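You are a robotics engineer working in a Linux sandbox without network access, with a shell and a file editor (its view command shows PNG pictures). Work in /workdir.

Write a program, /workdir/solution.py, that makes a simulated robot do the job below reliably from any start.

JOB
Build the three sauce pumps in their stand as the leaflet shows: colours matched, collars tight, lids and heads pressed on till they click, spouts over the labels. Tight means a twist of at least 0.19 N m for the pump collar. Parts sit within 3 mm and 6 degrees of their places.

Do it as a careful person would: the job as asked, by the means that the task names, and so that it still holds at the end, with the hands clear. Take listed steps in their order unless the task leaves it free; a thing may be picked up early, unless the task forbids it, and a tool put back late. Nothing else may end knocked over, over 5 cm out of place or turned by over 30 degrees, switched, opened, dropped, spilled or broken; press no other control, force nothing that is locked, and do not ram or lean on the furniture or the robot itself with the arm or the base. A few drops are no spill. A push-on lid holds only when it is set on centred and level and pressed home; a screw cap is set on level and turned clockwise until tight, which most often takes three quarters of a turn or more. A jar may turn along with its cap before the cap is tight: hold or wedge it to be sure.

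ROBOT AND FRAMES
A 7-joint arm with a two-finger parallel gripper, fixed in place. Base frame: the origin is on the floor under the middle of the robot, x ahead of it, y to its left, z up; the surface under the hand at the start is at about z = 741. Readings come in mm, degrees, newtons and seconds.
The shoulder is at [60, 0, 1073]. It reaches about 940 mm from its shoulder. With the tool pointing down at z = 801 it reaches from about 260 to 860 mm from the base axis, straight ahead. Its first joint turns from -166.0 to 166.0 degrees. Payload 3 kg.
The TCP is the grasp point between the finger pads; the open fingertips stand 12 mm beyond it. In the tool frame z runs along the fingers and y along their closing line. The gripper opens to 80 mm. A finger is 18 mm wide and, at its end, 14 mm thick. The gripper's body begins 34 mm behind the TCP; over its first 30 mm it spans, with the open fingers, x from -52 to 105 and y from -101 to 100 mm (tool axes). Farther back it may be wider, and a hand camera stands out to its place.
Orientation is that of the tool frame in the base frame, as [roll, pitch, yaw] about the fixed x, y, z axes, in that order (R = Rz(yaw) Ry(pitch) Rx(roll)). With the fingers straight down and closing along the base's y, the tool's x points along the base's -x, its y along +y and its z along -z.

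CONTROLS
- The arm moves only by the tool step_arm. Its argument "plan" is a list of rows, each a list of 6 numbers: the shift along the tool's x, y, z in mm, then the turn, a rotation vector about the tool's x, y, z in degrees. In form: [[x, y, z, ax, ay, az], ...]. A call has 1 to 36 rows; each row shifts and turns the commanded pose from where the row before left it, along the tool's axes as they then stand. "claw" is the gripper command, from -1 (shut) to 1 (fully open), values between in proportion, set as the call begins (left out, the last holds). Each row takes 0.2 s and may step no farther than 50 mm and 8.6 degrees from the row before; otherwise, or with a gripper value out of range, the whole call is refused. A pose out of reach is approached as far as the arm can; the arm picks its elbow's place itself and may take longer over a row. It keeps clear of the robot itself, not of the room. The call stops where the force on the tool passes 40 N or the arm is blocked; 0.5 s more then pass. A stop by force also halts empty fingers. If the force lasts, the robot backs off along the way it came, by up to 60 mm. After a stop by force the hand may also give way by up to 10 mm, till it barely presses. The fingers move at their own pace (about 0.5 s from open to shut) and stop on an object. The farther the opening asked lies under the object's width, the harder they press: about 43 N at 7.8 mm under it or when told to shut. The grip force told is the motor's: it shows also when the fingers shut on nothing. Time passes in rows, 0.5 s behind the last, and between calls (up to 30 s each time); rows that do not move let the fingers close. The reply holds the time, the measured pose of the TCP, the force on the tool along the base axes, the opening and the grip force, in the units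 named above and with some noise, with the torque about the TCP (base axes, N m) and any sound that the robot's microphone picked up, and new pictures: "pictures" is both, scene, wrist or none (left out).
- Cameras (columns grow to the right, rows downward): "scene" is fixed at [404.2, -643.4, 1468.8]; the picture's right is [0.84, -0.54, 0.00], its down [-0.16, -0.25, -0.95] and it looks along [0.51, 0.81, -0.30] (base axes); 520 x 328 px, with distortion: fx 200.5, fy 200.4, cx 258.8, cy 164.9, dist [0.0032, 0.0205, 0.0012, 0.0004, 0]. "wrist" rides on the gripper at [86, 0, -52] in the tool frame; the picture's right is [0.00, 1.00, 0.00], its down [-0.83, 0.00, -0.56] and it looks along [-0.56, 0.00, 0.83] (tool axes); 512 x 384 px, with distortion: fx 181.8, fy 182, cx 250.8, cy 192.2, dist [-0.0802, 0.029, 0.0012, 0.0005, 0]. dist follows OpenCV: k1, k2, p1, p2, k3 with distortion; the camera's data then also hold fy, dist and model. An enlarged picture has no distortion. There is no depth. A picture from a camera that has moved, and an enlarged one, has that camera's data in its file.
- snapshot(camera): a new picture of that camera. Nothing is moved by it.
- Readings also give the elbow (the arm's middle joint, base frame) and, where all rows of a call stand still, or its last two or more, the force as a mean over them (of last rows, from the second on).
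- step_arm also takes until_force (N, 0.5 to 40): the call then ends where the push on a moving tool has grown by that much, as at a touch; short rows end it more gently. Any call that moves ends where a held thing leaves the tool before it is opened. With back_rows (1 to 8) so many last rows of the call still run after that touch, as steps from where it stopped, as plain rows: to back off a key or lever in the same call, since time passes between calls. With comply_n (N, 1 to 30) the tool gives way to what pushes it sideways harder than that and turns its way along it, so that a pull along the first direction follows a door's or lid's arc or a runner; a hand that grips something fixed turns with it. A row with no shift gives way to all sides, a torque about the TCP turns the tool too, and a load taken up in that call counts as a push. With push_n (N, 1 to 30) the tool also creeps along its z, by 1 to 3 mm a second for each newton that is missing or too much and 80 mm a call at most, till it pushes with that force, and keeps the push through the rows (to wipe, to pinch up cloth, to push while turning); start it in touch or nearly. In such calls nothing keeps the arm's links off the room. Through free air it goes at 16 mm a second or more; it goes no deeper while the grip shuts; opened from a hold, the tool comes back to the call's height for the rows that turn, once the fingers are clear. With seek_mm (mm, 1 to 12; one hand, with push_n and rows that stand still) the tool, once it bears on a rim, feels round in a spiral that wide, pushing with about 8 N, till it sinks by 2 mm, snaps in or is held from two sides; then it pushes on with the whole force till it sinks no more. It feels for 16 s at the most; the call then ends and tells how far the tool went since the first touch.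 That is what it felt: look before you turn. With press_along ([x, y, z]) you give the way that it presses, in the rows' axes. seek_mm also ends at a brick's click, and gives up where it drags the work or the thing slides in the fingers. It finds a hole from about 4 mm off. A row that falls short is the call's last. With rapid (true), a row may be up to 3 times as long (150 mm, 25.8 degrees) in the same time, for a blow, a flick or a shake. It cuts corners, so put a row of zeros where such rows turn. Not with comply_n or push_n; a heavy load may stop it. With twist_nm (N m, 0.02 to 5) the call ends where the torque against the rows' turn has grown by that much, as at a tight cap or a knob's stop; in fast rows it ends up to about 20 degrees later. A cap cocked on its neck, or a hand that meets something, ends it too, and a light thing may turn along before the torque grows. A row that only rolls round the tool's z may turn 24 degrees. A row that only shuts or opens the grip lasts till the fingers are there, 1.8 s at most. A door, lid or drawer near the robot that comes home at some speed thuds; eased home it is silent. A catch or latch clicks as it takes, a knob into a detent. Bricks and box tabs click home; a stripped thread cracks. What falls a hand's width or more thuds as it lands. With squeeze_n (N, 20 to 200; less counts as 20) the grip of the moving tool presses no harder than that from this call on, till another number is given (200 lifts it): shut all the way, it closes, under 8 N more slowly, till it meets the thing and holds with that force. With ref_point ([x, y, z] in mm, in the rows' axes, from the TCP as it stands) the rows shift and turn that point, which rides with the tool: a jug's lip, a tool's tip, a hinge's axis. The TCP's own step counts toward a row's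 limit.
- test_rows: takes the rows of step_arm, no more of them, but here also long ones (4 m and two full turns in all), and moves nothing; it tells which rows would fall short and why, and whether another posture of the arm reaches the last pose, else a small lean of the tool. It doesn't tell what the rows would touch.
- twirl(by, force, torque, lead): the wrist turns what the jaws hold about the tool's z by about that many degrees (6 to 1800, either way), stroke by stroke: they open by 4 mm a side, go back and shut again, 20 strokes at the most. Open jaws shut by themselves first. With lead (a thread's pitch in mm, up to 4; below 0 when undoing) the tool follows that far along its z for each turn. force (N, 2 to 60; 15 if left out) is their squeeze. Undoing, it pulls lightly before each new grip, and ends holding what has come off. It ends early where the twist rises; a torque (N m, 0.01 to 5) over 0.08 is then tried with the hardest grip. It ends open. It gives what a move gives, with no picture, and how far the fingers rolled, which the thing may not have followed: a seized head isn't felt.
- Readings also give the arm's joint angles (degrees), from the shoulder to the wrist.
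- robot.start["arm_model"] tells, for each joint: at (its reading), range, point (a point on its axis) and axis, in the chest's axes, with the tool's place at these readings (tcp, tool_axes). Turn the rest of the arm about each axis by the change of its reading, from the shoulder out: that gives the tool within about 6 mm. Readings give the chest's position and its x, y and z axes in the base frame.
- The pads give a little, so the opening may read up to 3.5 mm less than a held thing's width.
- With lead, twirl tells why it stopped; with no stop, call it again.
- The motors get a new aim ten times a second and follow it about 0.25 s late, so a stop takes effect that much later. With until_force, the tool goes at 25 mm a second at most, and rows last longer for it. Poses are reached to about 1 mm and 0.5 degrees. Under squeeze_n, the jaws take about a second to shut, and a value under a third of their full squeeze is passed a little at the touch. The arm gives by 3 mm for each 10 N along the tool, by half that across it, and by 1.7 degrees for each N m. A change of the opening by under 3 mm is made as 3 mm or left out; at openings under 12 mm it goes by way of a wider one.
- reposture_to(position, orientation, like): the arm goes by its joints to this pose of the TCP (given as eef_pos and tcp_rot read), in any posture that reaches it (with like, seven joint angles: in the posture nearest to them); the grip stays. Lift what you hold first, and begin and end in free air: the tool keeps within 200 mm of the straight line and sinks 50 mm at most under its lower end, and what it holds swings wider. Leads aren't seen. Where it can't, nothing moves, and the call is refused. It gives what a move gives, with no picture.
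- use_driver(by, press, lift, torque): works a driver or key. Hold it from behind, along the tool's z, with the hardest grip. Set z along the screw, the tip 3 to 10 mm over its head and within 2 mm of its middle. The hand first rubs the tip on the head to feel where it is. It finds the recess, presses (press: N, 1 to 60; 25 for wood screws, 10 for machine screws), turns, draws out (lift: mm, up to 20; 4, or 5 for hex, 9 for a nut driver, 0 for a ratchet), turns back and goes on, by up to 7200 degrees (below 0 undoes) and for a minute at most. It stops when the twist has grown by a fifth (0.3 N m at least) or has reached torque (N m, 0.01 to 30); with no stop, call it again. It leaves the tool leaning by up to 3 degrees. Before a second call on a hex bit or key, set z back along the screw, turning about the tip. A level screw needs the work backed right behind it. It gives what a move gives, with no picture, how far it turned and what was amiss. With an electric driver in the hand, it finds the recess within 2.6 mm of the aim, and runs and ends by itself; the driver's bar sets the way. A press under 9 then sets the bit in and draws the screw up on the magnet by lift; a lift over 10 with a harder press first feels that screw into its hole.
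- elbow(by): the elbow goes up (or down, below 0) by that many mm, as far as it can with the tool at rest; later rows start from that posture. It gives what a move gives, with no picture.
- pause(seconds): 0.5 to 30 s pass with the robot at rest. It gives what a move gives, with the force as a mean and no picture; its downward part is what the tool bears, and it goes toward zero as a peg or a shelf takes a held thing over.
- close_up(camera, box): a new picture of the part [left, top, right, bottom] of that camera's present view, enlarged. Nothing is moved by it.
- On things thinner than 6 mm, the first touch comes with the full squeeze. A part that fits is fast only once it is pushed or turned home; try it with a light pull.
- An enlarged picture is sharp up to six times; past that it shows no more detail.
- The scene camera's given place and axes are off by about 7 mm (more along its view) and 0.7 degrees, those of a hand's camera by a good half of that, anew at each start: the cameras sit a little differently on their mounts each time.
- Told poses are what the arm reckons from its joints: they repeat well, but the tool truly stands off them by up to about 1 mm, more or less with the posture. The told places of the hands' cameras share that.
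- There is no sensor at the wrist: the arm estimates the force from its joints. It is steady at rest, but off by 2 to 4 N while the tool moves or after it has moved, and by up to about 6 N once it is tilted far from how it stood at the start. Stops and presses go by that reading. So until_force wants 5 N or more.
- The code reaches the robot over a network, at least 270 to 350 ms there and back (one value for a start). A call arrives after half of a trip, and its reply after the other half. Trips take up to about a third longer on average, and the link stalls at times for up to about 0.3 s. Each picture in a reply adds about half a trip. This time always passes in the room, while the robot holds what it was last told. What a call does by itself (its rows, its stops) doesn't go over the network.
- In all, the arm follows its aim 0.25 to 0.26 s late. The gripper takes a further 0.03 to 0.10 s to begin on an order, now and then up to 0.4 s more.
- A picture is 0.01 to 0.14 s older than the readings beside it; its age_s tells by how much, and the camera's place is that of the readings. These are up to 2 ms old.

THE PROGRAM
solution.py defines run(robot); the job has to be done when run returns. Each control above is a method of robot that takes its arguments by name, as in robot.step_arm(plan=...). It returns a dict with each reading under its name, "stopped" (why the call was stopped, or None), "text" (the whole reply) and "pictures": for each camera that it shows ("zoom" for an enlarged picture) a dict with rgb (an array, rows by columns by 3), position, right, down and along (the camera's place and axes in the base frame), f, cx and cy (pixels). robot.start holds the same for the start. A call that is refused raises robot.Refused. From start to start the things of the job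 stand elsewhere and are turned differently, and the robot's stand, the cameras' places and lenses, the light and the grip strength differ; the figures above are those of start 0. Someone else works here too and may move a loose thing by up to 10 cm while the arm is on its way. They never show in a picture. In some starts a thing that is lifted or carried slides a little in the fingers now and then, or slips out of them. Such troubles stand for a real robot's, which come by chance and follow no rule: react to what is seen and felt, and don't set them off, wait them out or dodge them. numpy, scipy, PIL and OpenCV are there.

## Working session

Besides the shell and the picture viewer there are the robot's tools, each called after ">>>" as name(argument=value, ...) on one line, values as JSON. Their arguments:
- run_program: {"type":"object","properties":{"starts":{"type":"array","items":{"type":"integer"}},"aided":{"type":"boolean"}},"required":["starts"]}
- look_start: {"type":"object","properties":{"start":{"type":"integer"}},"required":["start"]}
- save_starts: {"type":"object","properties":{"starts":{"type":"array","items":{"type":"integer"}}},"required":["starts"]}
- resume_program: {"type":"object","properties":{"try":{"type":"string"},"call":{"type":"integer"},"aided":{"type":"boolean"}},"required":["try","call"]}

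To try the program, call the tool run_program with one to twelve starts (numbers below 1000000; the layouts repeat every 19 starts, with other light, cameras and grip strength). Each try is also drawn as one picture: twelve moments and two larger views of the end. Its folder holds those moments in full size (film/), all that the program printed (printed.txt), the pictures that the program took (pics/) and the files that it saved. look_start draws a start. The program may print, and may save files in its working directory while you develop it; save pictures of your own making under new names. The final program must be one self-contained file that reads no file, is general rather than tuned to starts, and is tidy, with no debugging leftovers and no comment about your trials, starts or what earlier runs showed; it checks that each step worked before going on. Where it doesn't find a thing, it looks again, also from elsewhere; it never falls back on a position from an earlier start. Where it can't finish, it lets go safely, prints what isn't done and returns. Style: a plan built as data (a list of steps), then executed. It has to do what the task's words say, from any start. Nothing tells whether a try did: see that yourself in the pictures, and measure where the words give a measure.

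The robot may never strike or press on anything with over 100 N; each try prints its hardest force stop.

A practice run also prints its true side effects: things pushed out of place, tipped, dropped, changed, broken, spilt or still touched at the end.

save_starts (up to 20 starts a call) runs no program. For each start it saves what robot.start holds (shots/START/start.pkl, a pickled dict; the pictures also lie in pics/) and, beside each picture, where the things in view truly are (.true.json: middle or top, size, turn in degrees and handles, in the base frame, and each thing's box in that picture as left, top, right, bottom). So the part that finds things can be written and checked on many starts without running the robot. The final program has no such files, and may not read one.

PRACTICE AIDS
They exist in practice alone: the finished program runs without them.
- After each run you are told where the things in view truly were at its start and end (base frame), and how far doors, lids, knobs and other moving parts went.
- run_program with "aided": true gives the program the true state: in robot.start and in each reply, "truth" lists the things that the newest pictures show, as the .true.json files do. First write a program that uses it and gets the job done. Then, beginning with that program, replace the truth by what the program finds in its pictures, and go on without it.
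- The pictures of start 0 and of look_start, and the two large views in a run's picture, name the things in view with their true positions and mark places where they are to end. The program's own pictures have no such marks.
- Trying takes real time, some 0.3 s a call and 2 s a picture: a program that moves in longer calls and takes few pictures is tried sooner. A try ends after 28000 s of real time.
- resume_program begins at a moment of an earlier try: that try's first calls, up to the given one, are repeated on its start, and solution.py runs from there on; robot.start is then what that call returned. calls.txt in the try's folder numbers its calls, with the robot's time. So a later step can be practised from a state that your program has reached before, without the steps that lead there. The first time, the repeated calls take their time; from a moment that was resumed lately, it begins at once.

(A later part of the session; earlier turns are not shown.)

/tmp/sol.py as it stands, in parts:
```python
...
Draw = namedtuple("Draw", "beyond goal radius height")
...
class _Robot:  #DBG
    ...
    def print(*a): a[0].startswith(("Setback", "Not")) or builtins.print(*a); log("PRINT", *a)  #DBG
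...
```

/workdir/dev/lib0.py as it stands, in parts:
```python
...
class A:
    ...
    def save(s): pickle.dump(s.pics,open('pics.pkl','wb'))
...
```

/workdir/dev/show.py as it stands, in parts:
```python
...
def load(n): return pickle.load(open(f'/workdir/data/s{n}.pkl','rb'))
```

View /workdir/runs/048_start412/film.png

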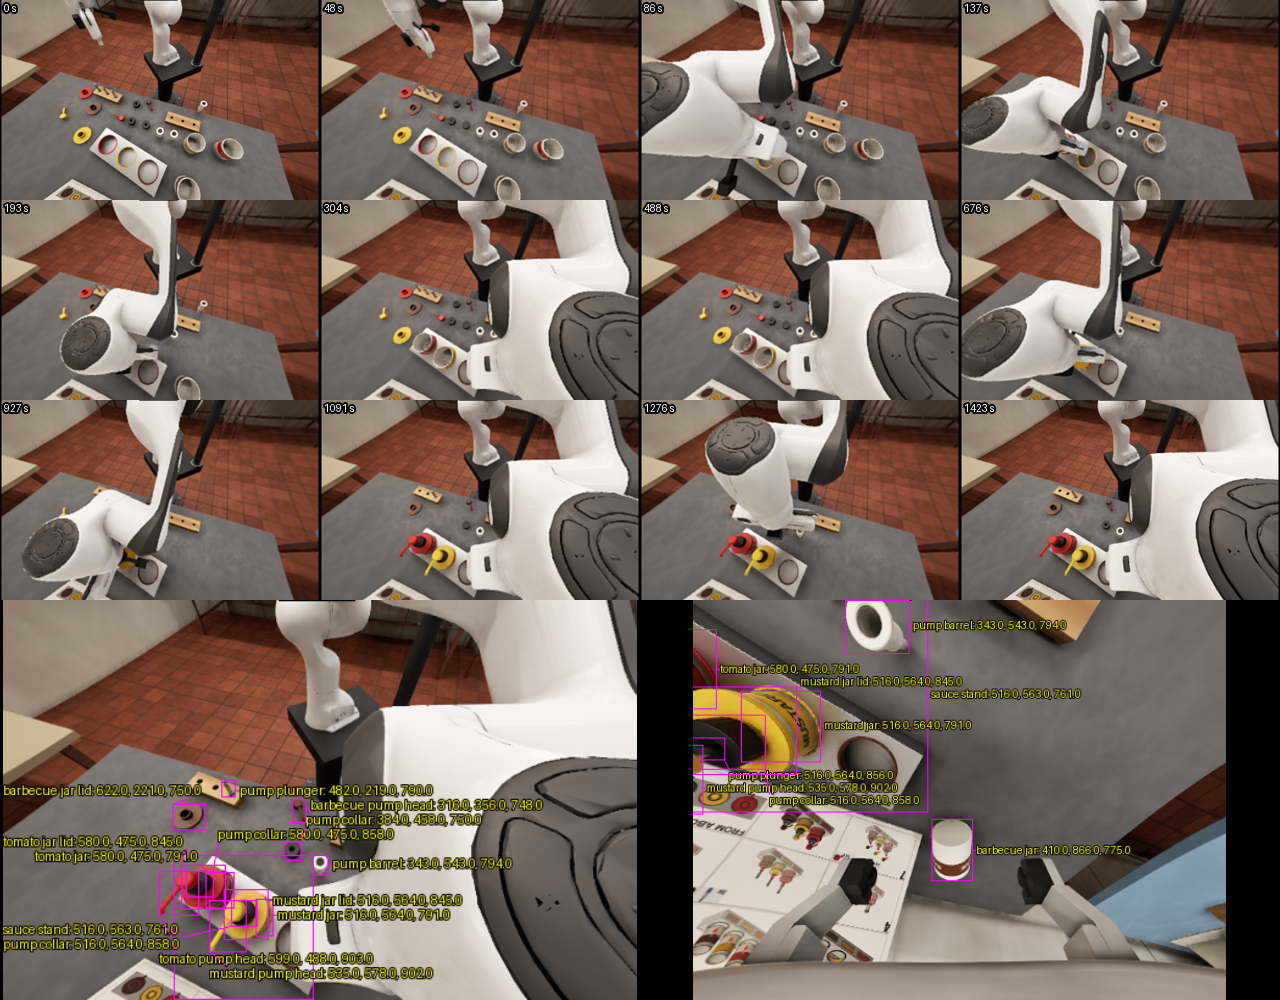

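```bash
cd /workdir && sed -n 1,260p runs/048_start412/calls.txt | awk '{printf "%s | ", $0} NR%6==0{print ""}' | cut -c1-400 | sed -n 14,44p; ls runs/048_start412/pics | head -150 | tr '\n' ' '
```

```text
79 151.7 s step_arm | 80 151.9 s close_up | 81 154.0 s step_arm | 82 156.7 s step_arm | 83 157.9 s step_arm | 84 159.5 s step_arm | 
85 162.3 s step_arm | 86 164.3 s step_arm | 87 164.5 s snapshot | 88 165.2 s close_up | 89 165.7 s close_up | 90 168.7 s step_arm | 
91 168.9 s snapshot | 92 169.4 s close_up | 93 170.8 s step_arm | 94 171.1 s close_up | 95 173.1 s step_arm | 96 175.9 s step_arm | 
97 177.1 s step_arm | 98 178.6 s step_arm | 99 178.9 s close_up | 100 182.5 s step_arm | 101 182.8 s close_up | 102 184.6 s step_arm | 
103 185.6 s step_arm | 104 189.9 s step_arm | 105 191.1 s step_arm | 106 192.6 s step_arm | 107 192.9 s close_up | 108 195.4 s step_arm | 
109 195.7 s snapshot | 110 196.1 s close_up | 111 197.5 s step_arm | 112 197.8 s close_up | 113 199.4 s step_arm | 114 202.2 s step_arm | 
115 203.4 s step_arm | 116 205.0 s step_arm | 117 205.2 s close_up | 118 207.5 s step_arm | 119 208.6 s step_arm | 120 210.8 s step_arm | 
121 211.1 s snapshot | 122 213.5 s step_arm | 123 213.8 s snapshot | 124 216.8 s step_arm | 125 217.1 s snapshot | 126 243.7 s step_arm | 
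127 244.0 s snapshot | 128 245.8 s close_up | 129 249.5 s step_arm | 130 250.9 s step_arm | 131 251.2 s snapshot | 132 253.5 s step_arm | 
133 253.8 s snapshot | 134 256.9 s step_arm | 135 257.2 s snapshot | 136 273.9 s step_arm | 137 274.2 s snapshot | 138 275.8 s close_up | 
139 279.3 s step_arm | 140 280.6 s step_arm | 141 280.9 s snapshot | 142 283.3 s step_arm | 143 283.5 s snapshot | 144 286.6 s step_arm | 
145 286.8 s snapshot | 146 304.3 s step_arm | 147 304.6 s snapshot | 148 306.2 s close_up | 149 307.5 s close_up | 150 311.1 s step_arm | 
151 312.5 s step_arm | 152 312.8 s snapshot | 153 315.1 s step_arm | 154 315.4 s snapshot | 155 318.4 s step_arm | 156 318.7 s snapshot | 
157 334.6 s step_arm | 158 334.8 s snapshot | 159 336.4 s close_up | 160 337.7 s close_up | 161 341.2 s step_arm | 162 342.6 s step_arm | 
163 342.9 s snapshot | 164 345.2 s step_arm | 165 345.5 s snapshot | 166 348.4 s step_arm | 167 348.7 s snapshot | 168 365.6 s step_arm | 
169 365.9 s snapshot | 170 367.6 s close_up | 171 372.1 s step_arm | 172 373.5 s step_arm | 173 373.8 s snapshot | 174 376.2 s step_arm | 
175 376.4 s snapshot | 176 379.4 s step_arm | 177 379.7 s snapshot | 178 396.9 s step_arm | 179 397.2 s snapshot | 180 398.9 s close_up | 
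181 402.7 s step_arm | 182 404.1 s step_arm | 183 404.3 s snapshot | 184 406.7 s step_arm | 185 407.0 s snapshot | 186 409.9 s step_arm | 
187 410.2 s snapshot | 188 427.5 s step_arm | 189 427.7 s snapshot | 190 429.4 s close_up | 191 430.8 s close_up | 192 434.6 s step_arm | 
193 435.9 s step_arm | 194 436.2 s snapshot | 195 438.6 s step_arm | 196 438.9 s snapshot | 197 441.9 s step_arm | 198 442.2 s snapshot | 
199 457.1 s step_arm | 200 457.4 s snapshot | 201 459.1 s close_up | 202 462.6 s step_arm | 203 464.0 s step_arm | 204 464.2 s snapshot | 
205 466.6 s step_arm | 206 466.9 s snapshot | 207 469.9 s step_arm | 208 470.2 s snapshot | 209 487.9 s step_arm | 210 488.1 s snapshot | 
211 489.9 s close_up | 212 491.2 s close_up | 213 495.1 s step_arm | 214 496.5 s step_arm | 215 496.8 s snapshot | 216 499.1 s step_arm | 
217 499.4 s snapshot | 218 502.4 s step_arm | 219 502.7 s snapshot | 220 519.9 s step_arm | 221 520.1 s snapshot | 222 521.6 s close_up | 
223 525.4 s step_arm | 224 526.8 s step_arm | 225 527.1 s snapshot | 226 529.6 s step_arm | 227 529.9 s snapshot | 228 532.9 s step_arm | 
229 533.1 s snapshot | 230 547.6 s step_arm | 231 547.8 s snapshot | 232 549.4 s close_up | 233 550.8 s close_up | 234 554.3 s step_arm | 
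235 559.0 s step_arm | 236 560.3 s elbow | 237 560.6 s snapshot | 238 561.1 s close_up | 239 562.8 s step_arm | 240 563.1 s close_up | 
241 564.3 s step_arm | 242 567.1 s step_arm | 243 568.2 s step_arm | 244 569.8 s step_arm | 245 570.1 s close_up | 246 573.9 s step_arm | 
247 574.2 s close_up | 248 576.2 s step_arm | 249 577.2 s step_arm | 250 579.0 s step_arm | 251 581.8 s step_arm | 252 582.8 s step_arm | 
253 583.9 s step_arm | 254 585.5 s step_arm | 255 588.2 s step_arm | 256 588.5 s snapshot | 257 588.9 s close_up | 258 590.7 s step_arm | 
259 591.0 s close_up | 260 592.7 s step_arm | 
000_scene.json 000_scene.png 000_wrist.json 000_wrist.png 001_wrist.json 001_wrist.png 003_wrist.json 003_wrist.png 006_wrist.json 006_wrist.png 009_wrist.json 009_wrist.png 013_wrist.json 013_wrist.png 020_wrist.json 020_wrist.png 024_wrist.json 024_wrist.png 025_zoom.json 025_zoom.png 027_wrist.json 027_wrist.png 028_zoom.json 028_zoom.png 032_wrist.json 032_wrist.png 033_zoom.json 033_zoom.png 035_wrist.json 035_wrist.png 037_zoom.json 037_zoom.png 039_wrist.json 039_wrist.png 040_zoom.json 040_zoom.png 043_wrist.json 043_wrist.png 044_zoom.json 044_zoom.png 046_wrist.json 046_wrist.png 047_zoom.json 047_zoom.png 048_zoom.json 048_zoom.png 049_zoom.json 049_zoom.png 052_wrist.json 052_wrist.png 053_zoom.json 053_zoom.png 054_zoom.json 054_zoom.png 055_zoom.json 055_zoom.png 058_wrist.json 058_wrist.png 059_zoom.json 059_zoom.png 060_zoom.json 060_zoom.png 061_zoom.json 061_zoom.png 065_wrist.json 065_wrist.png 066_zoom.json 066_zoom.png 067_zoom.json 067_zoom.png 068_zoom.json 068_zoom.png 072_wrist.json 072_wrist.png 073_zoom.json 073_zoom.png 076_zoom.json 076_zoom.png 082_zoom.json 082_zoom.png 084_zoom.json 084_zoom.png 092_zoom.json 092_zoom.png 094_wrist.json 094_wrist.png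 095_zoom.json 095_zoom.png 097_zoom.json 097_zoom.png 106_wrist.json 106_wrist.png 107_zoom.json 107_zoom.png 108_zoom.json 108_zoom.png 110_wrist.json 110_wrist.png 111_zoom.json 111_zoom.png 113_zoom.json 113_zoom.png 119_zoom.json 119_zoom.png 122_zoom.json 122_zoom.png 129_zoom.json 129_zoom.png 131_wrist.json 131_wrist.png 132_zoom.json 132_zoom.png 134_zoom.json 134_zoom.png 140_zoom.json 140_zoom.png 144_wrist.json 144_wrist.png 146_wrist.json 146_wrist.png 149_wrist.json 149_wrist.png 152_wrist.json 152_wrist.png 153_zoom.json 153_zoom.png 156_wrist.json 156_wrist.png 158_wrist.json 158_wrist.png 161_wrist.json 161_wrist.png 164_wrist.json 164_wrist.png 165_zoom.json 165_zoom.png 168_wrist.json 168_wrist.png 170_wrist.json 170_wrist.png 172_wrist.json 172_wrist.png 175_wrist.json 175_wrist.png 176_zoom.json 176_zoom.png 177_zoom.json 177_zoom.png 180_wrist.json 180_wrist.png 
```

```bash
cd /workdir && wc -l dev/src/* && cat dev/src/80_build*
```

```text
    83 dev/src/10_base.py
   222 dev/src/20_shapes.py
   187 dev/src/30_view.py
   367 dev/src/40_search.py
   229 dev/src/50_arm.py
   410 dev/src/60_plan.py
   248 dev/src/70_scout.py
   395 dev/src/80_build.py
    48 dev/src/95_dbg.py
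    26 dev/src/96_fault.py
  2215 total
# ---------------------------------------------------------------- building

# Shifts, along and across the camera's view, that are tried where a part stops short of its seat.
NUDGES = [(0, 0), (1, 0), (-1, 0), (0, 1), (0, -1), (2, 0), (-2, 0), (1.3, 1.3), (1.3, -1.3), (-1.3, -1.3),
          (-1.3, 1.3), (3, 0), (-3, 0)]
SNAPPING, LOOSE = ("lid", "head"), ("jar", "barrel", "plunger")
TIGHT = 0.27  # N m; the 0.19 asked for, and a margin for the noise of the readings


class Builder:
    """The actions of which the plan is made."""

    def __init__(self, robot):
        self.arm, self.scene = Arm(robot), Scene()
        self.planner = Planner(self.arm, self.scene)
        self.scout = Scout(self.arm, self.scene, self.planner)

    def approach(self, part, seat):
        """Brings the open hand close over a part, following it if it has been moved; gives the grasp,
        which counts as failed till the part is in the hand."""
        arm, scout, planner = self.arm, self.scout, self.planner
        for _ in range(5):
            if part.pose is None:
                scout.search(part)
            planned, grasp = part.pose, planner.best_grasp(part, seat)
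            if not grasp:
                part.lose()
                raise Setback(f"there is no room to grip the {part}")
            log("grasp", grasp.cost, planner.room, len(grasp.way), self.arm.polar(planned @ grasp.way[0]))  #DBG
            planner.failed.append(planned @ grasp.way[0])
            scout.travel(planner.vantage(planned @ grasp.way[0]), claw=1)
            if scout.refresh() or not scout.confirm(part) or shift_between(planned, part.pose, part) > 6:
                continue
            near = grasp.way[0] @ pose(-38 * UP)
            if grasp.cost < EASY:
                arm.move(part.pose @ near, stride=25)
            elif arm.feel(part.pose @ near):
                raise Setback(f"something is in the way to the {part}")
            if scout.confirm(part) and shift_between(planned, part.pose, part) < 20:
                arm.move(part.pose @ near, claw=claw_for(grasp.pinch.opening))
                return grasp
            arm.move(planner.vantage(planned @ grasp.way[0]), stride=25)
        raise Setback(f"the {part} doesn't stay in place")

    def sweep_spout(self, head, swept, through, tool):
        """Sweeps a head's spout aside with a finger and centres the hand on the head, which shifts by that."""
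        arm = self.arm
        if arm.feel(through):
            raise Setback("the spout can't be swept aside")
        along, head.pose = unit((through - tool)[:3, 3] * [1, 1, 0]), swept
        arm.move(pose(6 * along) @ tool, stride=5)
        guesses = [pose(shift * along) @ swept @ pose(turn=spin * UP) for shift in (0, 6, 12) for spin in (-8, 0, 8)]
        quality, head.pose = self.scene.rate(head, [arm.close_up(head.shell(), 30)], guesses)[0]
        log("swept", quality, (head.pose - swept)[:3, 3], turn_of(inverse(swept) @ head.pose))  #DBG
        if quality < FAIR:
            head.lose()
            raise Setback(f"the {head} has tipped")
        arm.feel(pose((head.pose - swept)[:3, 3]) @ tool)

    def pick(self, part, seat=None):
        """Takes a part up; with a seat, if possible so that it can be put in there."""
        arm, grasp = self.arm, self.approach(part, seat)
        pinch, way = grasp.pinch, [part.pose @ offset for offset in grasp.way]
        if arm.feel(way[0], stride=4):
            short = (arm.aim - way[0])[2, 3]
            log("touch at pick", short)  #DBG
            if short > 3:
                raise Setback(f"a finger met something at the {part}")
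            way = [raised(tool, max(short, 0) + 1.5) for tool in way]
            arm.move(way[0])
        if len(way) > 1:
            self.sweep_spout(part, part.pose @ grasp.swept, *way[1:])
        arm.shut(gently=part.fallen() or pinch is not PINCHES[part.kind][0])
        log("closed", arm.gap, arm.force)  #DBG
        if not arm.holds_something() or abs(arm.gap - pinch.width) > 4.5:
            arm.set_gap(pinch.opening)
            arm.move(arm.aim @ pose(-38 * UP), stride=10)
            raise Setback(f"the fingers missed the {part}")
        arm.held, arm.grip = part, inverse(arm.tool) @ part.pose @ grasp.squaring
        arm.move(raised(arm.aim, 32), stride=10)
        if not self.scout.measure_grip(arm.close_up(part.shell(), 25)):
            self.set_down(40)
            part.lose()
            raise Setback(f"the {part} sits oddly in the hand")
        self.planner.failed.clear()

    def release(self):
        """Eases off, opens the fingers and draws them clear."""
        arm = self.arm
        arm.ease()
        back, arm.held = arm.aim @ pose(-35 * arm.held.fallen() * UP), None
        arm.set_gap(arm.loose_gap())
        arm.follow([back, raised(back, 29), arm.within_reach(raised(back, 43))], stride=15)
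        arm.settle(0.3)

    def set_down(self, depth):
        """Lowers the held part till it touches or the hand is close over the table, and lets it go."""
        arm = self.arm
        arm.feel(raised(arm.aim, -min(depth, lowest(arm.aim, arm.loose_gap()) - self.scene.table - 1)), stride=2.5)
        self.release()

    def set_aside(self, part, sauce):
        """Moves a part to a free spot where it can be gripped well."""
        arm, planner = self.arm, self.planner
        if not arm.held:
            self.pick(part)
        spot, rest = planner.free_spot(part, arm.grip, planner.seat(part.kind, sauce))
        log("spot", spot[:3, 3], tilt_of(spot), arm.polar(spot @ inverse(arm.grip)))  #DBG
        planner.shunned.append(spot[:3, 3])
        over = raised(spot, 30)
        self.scout.travel(arm.within_reach(raised(over, 100) @ inverse(arm.grip)))
        if arm.feel(over @ inverse(arm.grip)):
            raise Setback(f"something is in the way of putting the {part} down")
        planner.shunned.pop()
        if self.scout.measure_grip(arm.close_up(part.shell(), 25)) and shift_between(over, part.pose, part) < 20:
            arm.feel(over @ inverse(arm.grip))
        dropped = part.fallen()
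        self.set_down(40)
        part.pose = rest
        if dropped:
            part.lose()
        if dropped or not self.scout.confirm(part):
            self.scout.search(part)

    def axis_at(self, kind, sauce, height):
        """An upright pose, turned as the stand is, on the axis of this pump's part at its top."""
        target = raised(self.planner.seat("jar", sauce), height - SPECS["jar"].seat)
        if kind != "stand":
            base = self.scene.fitted(kind, sauce)
            target[:2, 3] = apply(base.pose, 2 * base.middle * UP)[:2]
        return target

    def line_up(self, part, sauce):
        """Holds the part over its pump and measures both; gives the tool's offset from the part's goal,
        or None where it can't be put in as it is held."""
        arm, spec, seat = self.arm, SPECS[part.kind], self.planner.seat(part.kind, sauce)
        turns = self.planner.deliveries(part, arm.grip, seat)
        if not turns:
            return None
        self.scout.travel(self.axis_at(spec.onto, sauce, spec.hover) @ turns[0] @ inverse(arm.grip))
        for _ in range(3):
            mouth = lattice([-42, 42], [-42, 42], [min(spec.hover - 25, 105)])
            view = arm.close_up(np.vstack([part.shell(), apply(self.axis_at(spec.onto, sauce, 0), mouth)]))
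            if not self.scout.measure_grip(view):
                return None
            if not self.scout.measure_pump(sauce, view):
                raise Setback(f"the {spec.onto} is not where it was")
            snap("hover", view)  #DBG
            hover = self.axis_at(spec.onto, sauce, spec.hover) @ turns[0]
            if shift_between(hover, part.pose, part) < 3:
                break
            if not self.planner.deliveries(part, arm.grip, seat, turns[:1]):
                return None
            arm.move(hover @ inverse(arm.grip))
        return turns[0] @ inverse(arm.grip)

    def lower(self, goal, slack):
        """Lowers the held part and tells whether the tool gets to the goal, or to within slack above it;
        where it stops sooner, it feels round for the opening."""
        arm = self.arm
        along = heading(bearing(-goal[:, 0]))
        for ahead, aside in NUDGES:
            shifted = pose(ahead * along + aside * np.cross(UP, along)) @ goal
            if length((arm.aim - shifted)[:2, 3]) > 0.1:
                arm.feel(raised(shifted, (arm.aim - shifted)[2, 3]))
            touched = arm.feel(shifted, stride=3)
            log("lower", ahead, aside, touched, (arm.tool - shifted)[:3, 3], arm.force)  #DBG
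            if not touched or arm.clicked or (arm.tool - goal)[2, 3] < slack:
                return True
            arm.move(raised(arm.aim, max(0, (arm.tool - arm.aim)[2, 3]) + 3))
        return False

    def press(self, goal):
        """Presses the held part on till it clicks."""
        arm = self.arm
        for force in (22, 30, 35):
            if not arm.clicked:
                arm.ease()
                arm.feel(raised(goal, -26), force, 1.5)
                log("press", force, (arm.tool - goal)[:3, 3], arm.force, arm.clicked)  #DBG
        if not arm.clicked:
            raise Setback(f"the {arm.held} doesn't click")

    def insert(self, part, sauce, offset):
        """Lowers a lined-up part into its seat and lets it go there. A collar that is over its plunger stays
        there in any case, as its thread may have caught."""
        spec = SPECS[part.kind]
        self.arm.clicked = False
        self.arm.creep(self.axis_at(spec.onto, sauce, spec.narrows + 3) @ offset)
        if part.kind == "collar" and not self.lower(self.axis_at("plunger", sauce, spec.narrows - 4) @ offset, 2):
            raise Setback("the collar doesn't go over the plunger")
        seat = self.axis_at("barrel" if part.kind == "collar" else spec.onto, sauce, spec.seat)
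        if not self.lower(raised(seat, -5) @ offset, spec.slack + 5) and part.kind != "collar":
            raise Setback(f"the {part} doesn't go in")
        if part.kind in SNAPPING:
            self.press(seat @ offset)
        self.release()
        part.pose = raised(seat, 6 * (part.kind == "collar"))
        if part.kind in LOOSE and not self.scout.seated(part, sauce):
            raise Setback(f"the {part} doesn't sit right")

    def draw_near(self, thing, sauce):
        """Draws a lid, or the stand by this sauce's ring, within easy reach with the shut fingers."""
        arm, scene = self.arm, self.scene
        for _ in range(3):
            drawing = thing.pose is not None and self.planner.drawing(thing, sauce)
            if not drawing:
                return
            (start, end, blockers), planned = drawing, thing.pose
            for part in blockers:
                self.set_aside(part, part.sauce or sauce)
            self.scout.travel(self.planner.vantage(raised(start, 30)), claw=-1)
            arm.move(raised(start, 30), stride=25)
            if thing.loose() and not self.scout.confirm(thing):
                raise Setback(f"the {thing} is not where it was")
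            start = thing.pose @ inverse(planned) @ start
            if arm.feel(raised(start, -4), stride=3):
                arm.follow([raised(arm.aim, -1.5)])
            log("draw", (arm.tool - start)[:3, 3], arm.force, arm.polar(start), arm.polar(end))  #DBG
            arm.feel(raised(end, (arm.aim - start)[2, 3]), force=25)
            log("drawn", (arm.tool - end)[:3, 3], arm.force)  #DBG
            arm.move(raised(arm.aim, 30), stride=10)
            if not scene.find([thing], [self.scout.look_at(thing.centre())], scene.grid(thing.centre(), (125, 125))):
                if thing.loose():
                    thing.lose()
                raise Setback(f"the {thing} is not where it was drawn")
            log("now", thing.quality, arm.polar(thing.pose)[:2], thing.pose[:3, 3], bearing(thing.pose[:, 0]))  #DBG

    def make_room(self, part, sauce):
        """Finds a part if it is lost, brings it within reach and moves the neighbours that keep the fingers from it."""
        for _ in range(3):
            if part.pose is None and not self.arm.held:
                self.scout.search(part)
            if part.kind in DRAWS and not self.arm.held:
                self.draw_near(part, sauce)
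            other = self.arm.held or self.planner.blocker(part)
            if other in (None, part):
                return
            log("PRINT blocker", other)  #DBG
            self.set_aside(other, other.sauce or sauce)

    def install(self, part, sauce):
        """Puts a part into its pump, unless it has slipped into its seat already."""
        self.make_room(part, sauce)
        if not self.arm.held and (part.kind in SNAPPING or not self.planner.sits(part, sauce)):
            self.pick(part, self.planner.seat(part.kind, sauce))
        if self.arm.held:
            offset = self.line_up(part, sauce)
            if offset is None:
                self.set_aside(part, sauce)
                raise Setback(f"the {part} needs a new grip")
            self.insert(part, sauce, offset)
        part.pump = sauce

    def turn(self, part, height, angles, push=0):
        """Grips a built-in part at this height and turns it clockwise by these angles; gives the twist that it took."""
        arm, pinch = self.arm, PINCHES[part.kind][0]
        if arm.feel(aimed(apply(part.pose, height * UP), bearing(-arm.aim[:, 0]))):
            raise Setback(f"a finger met something at the {part}")
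        arm.set_gap(0)
        log("closed", arm.gap)  #DBG
        twist = arm.twist(angles, push) if abs(arm.gap - pinch.width) < 4.5 else 0
        arm.ease()
        arm.set_gap(pinch.opening)
        arm.move(raised(arm.aim, 25), stride=15)
        return twist

    def hover_over(self, part, sauce, yaw):
        """Brings the open hand over a built-in part and measures its pump from there."""
        arm, tool = self.arm, aimed(apply(part.pose, 55 * UP), yaw)
        if length((arm.aim - tool)[:2, 3]) < 6 and tilt_of(arm.aim) > 178:
            arm.roll(arm.polar(arm.aim)[3] - arm.polar(tool)[3])
            arm.straighten()
        else:
            self.scout.travel(tool, claw=claw_for(PINCHES[part.kind][0].opening))
        view = arm.close_up(np.vstack([part.shell(), self.scene.fitted("lid", sauce).shell()]))
        if not self.scout.measure_pump(sauce, view):
            raise Setback(f"the {sauce} pump is not where it was")

    def thread_left(self, collar, sauce, wrist):
        """Looks at a collar from above, with the wrist turned so, and tells how many mm it has yet to go down."""
        self.hover_over(collar, sauce, bearing(collar.centre() - self.arm.shoulder) + wrist)
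        return (collar.pose - self.scene.fitted("lid", sauce).pose)[2, 3] - SPECS["collar"].seat + SPECS["lid"].seat

    def tighten(self, collar, sauce):
        """Runs a collar down, then twists it tight while bearing down hard, so that the stand holds the jar back."""
        for _ in range(4):
            quarters = max(1, int(np.ceil((self.thread_left(collar, sauce, 185) + 0.3) / THREAD_PITCH * 4)))
            self.turn(collar, 27, [92] * min(quarters, 3), 12)
            if quarters < 4:
                break
        for push in (27, 29, 31):
            if self.thread_left(collar, sauce, 20) < 2 and self.turn(collar, 27, [8] * 12, push) > TIGHT:
                return
        raise Setback("the collar doesn't get tight")

    def aim_spout(self, head, sauce):
        """Looks whether a spout is over its label, and turns the head till it is."""
        for _ in range(4):
            self.hover_over(head, sauce, bearing(head.pose[:, 1]))
            error = self.scout.spout_error(head)
            if abs(error) < 2.5:
                return
            self.hover_over(head, sauce, bearing(head.pose[:, 1]))
            self.turn(head, PINCHES["head"][0].point[Z], [error])
            head.pose = head.pose @ pose(turn=-error * UP)
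        raise Setback("the spout doesn't stay over its label")

    def recover(self):
        """After a setback, draws the hand up and clear."""
        arm = self.arm
        arm.ease()
        arm.aim = arm.tool
        load = apply(arm.grip, arm.held.points) if arm.held else np.zeros((0, 3))
        clear = raised(arm.aim, max(5, self.planner.ceiling() - lowest(arm.tool, arm.gap, load)))
        arm.follow([raised(arm.aim, 5), arm.within_reach(clear)], stride=12)
        arm.settle(1.0)
        if arm.held and not arm.holds_something():
            arm.held.lose()
            arm.held = None


# ---------------------------------------------------------------- the plan

Step = namedtuple("Step", "action part sauce")
TRIES = 6


def make_plan(planner):
    """The leaflet's steps in its order, each for all three pumps. What is too far out is drawn nearer first, and a part
    that the pumps would hem in is moved in good time."""
    stand, parts, plan = planner.scene.stand, planner.scene.parts, []
    distances = {sauce: planner.arm.polar(planner.seat("jar", sauce))[0] for sauce in SAUCES}
    if max(distances.values()) > DRAWS["stand"].beyond and distances[SAUCES[1]] < FARTHEST_STAND:
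        plan += [Step("draw_near", stand, sauce) for sauce in sorted(SAUCES[::2], key=distances.get, reverse=True)]
    plan += [Step("draw_near", part, part.sauce) for part in parts if part.kind == "lid"]
    early = [(planner.stage_to_move(part), part) for part in parts]
    for stage, kind in enumerate(KINDS):
        plan += [Step("set_aside", part, part.sauce or SAUCES[1]) for when, part in early if when == stage]
        batch = sorted((part for part in parts if part.kind == kind), key=planner.gain_by_waiting)
        for part, sauce in zip(batch, SAUCES):
            plan += [Step("install", part, part.sauce or sauce)] + [Step("tighten", part, sauce)] * (kind == "collar")
    return plan + [Step("aim_spout", part, part.sauce) for part in parts if part.kind == "head"]


def needed(steps):
    """Those of the steps that the leaflet asks for."""
    return [step for step in steps if step.action not in ("set_aside", "draw_near")]


def attempt(builder, action, *arguments):
    """Runs an action, again after each setback; tells whether it worked."""
    for _ in range(TRIES):
        try:
            action(*arguments)
            return True
        except (Setback, builder.arm.robot.Refused) as setback:
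            print(f"Setback: {setback}")
            builder.recover()
    return False


def execute(builder, plan):
    """Takes the steps in their order and gives those that aren't done. A step that fails is taken up again after
    the others of its kind, which may have been in its way; till it works, its pump isn't built any further."""
    left = list(plan)
    for _, steps in itertools.groupby(plan, key=lambda step: step.part.kind):
        for step in 2 * list(steps):
            if step not in left or any(earlier.sauce == step.sauce for earlier in needed(left[:left.index(step)])):
                continue
            log("STEP", *step)  #DBG
            if attempt(builder, getattr(builder, step.action), step.part, step.sauce):
                left.remove(step)
            if builder.arm.held and not attempt(builder, builder.set_aside, builder.arm.held, step.sauce):
                return needed(left)
    return needed(left)


def run(robot):
    builder = Builder(robot)
    if not attempt(builder, builder.scout.survey):
        print("Not done: no pump is built, as the stand wasn't found.")
        return
    undone = make_plan(builder.planner)
    for _ in range(2):
        undone = execute(builder, undone)
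    if builder.arm.held:
        attempt(builder, builder.set_down, 300)
    builder.recover()
    for step in undone:
        print(f"Not done: {step.action} of the {step.sauce} {step.part.kind}")
    if not undone:
        print("The three pumps are built.")
```

```bash
cd /workdir && python3 - <<'E'
import glob,json,os
from PIL import Image, ImageDraw
d='runs/048_start412/pics/'
fs=[f for f in sorted(glob.glob(d+'*.png'), key=lambda f:int(os.path.basename(f).split('_')[0])) if 106<=int(os.path.basename(f).split('_')[0])<=153]
W,H=400,300
sheet=Image.new('RGB',(W*4,H*((len(fs)+3)//4)))
for i,f in enumerate(fs):
    im=Image.open(f).convert('RGB'); im.thumbnail((W,H))
    j=json.load(open(f[:-4]+'.json'))
    ImageDraw.Draw(im).text((3,3),os.path.basename(f)+' '+str([round(v) for v in j['position']]),fill=(255,255,0))
    sheet.paste(im,(W*(i%4),H*(i//4)))
sheet.save('/tmp/s412.png'); print(len(fs))
E
```

```text
18
```

View /tmp/s412.png

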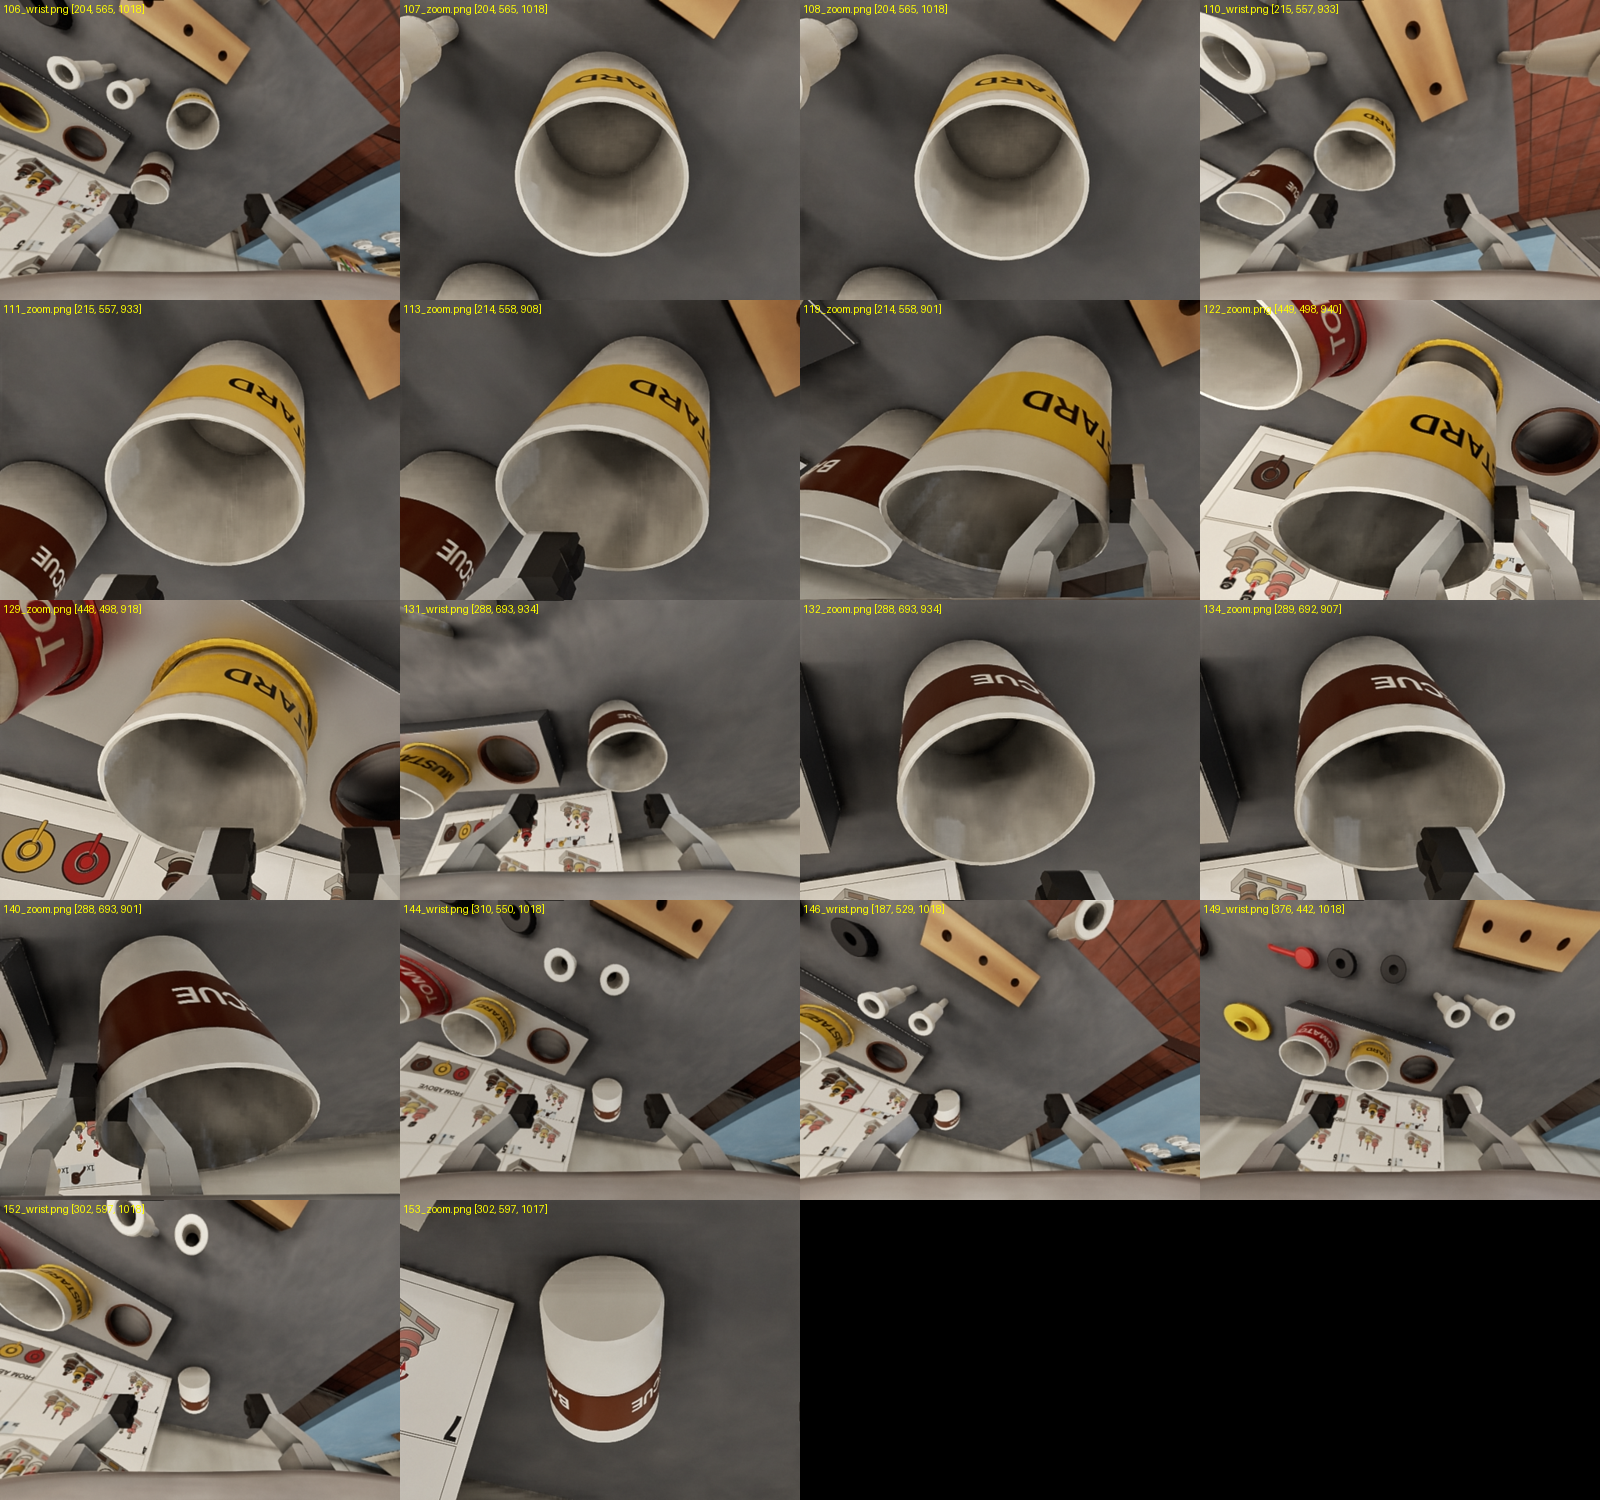

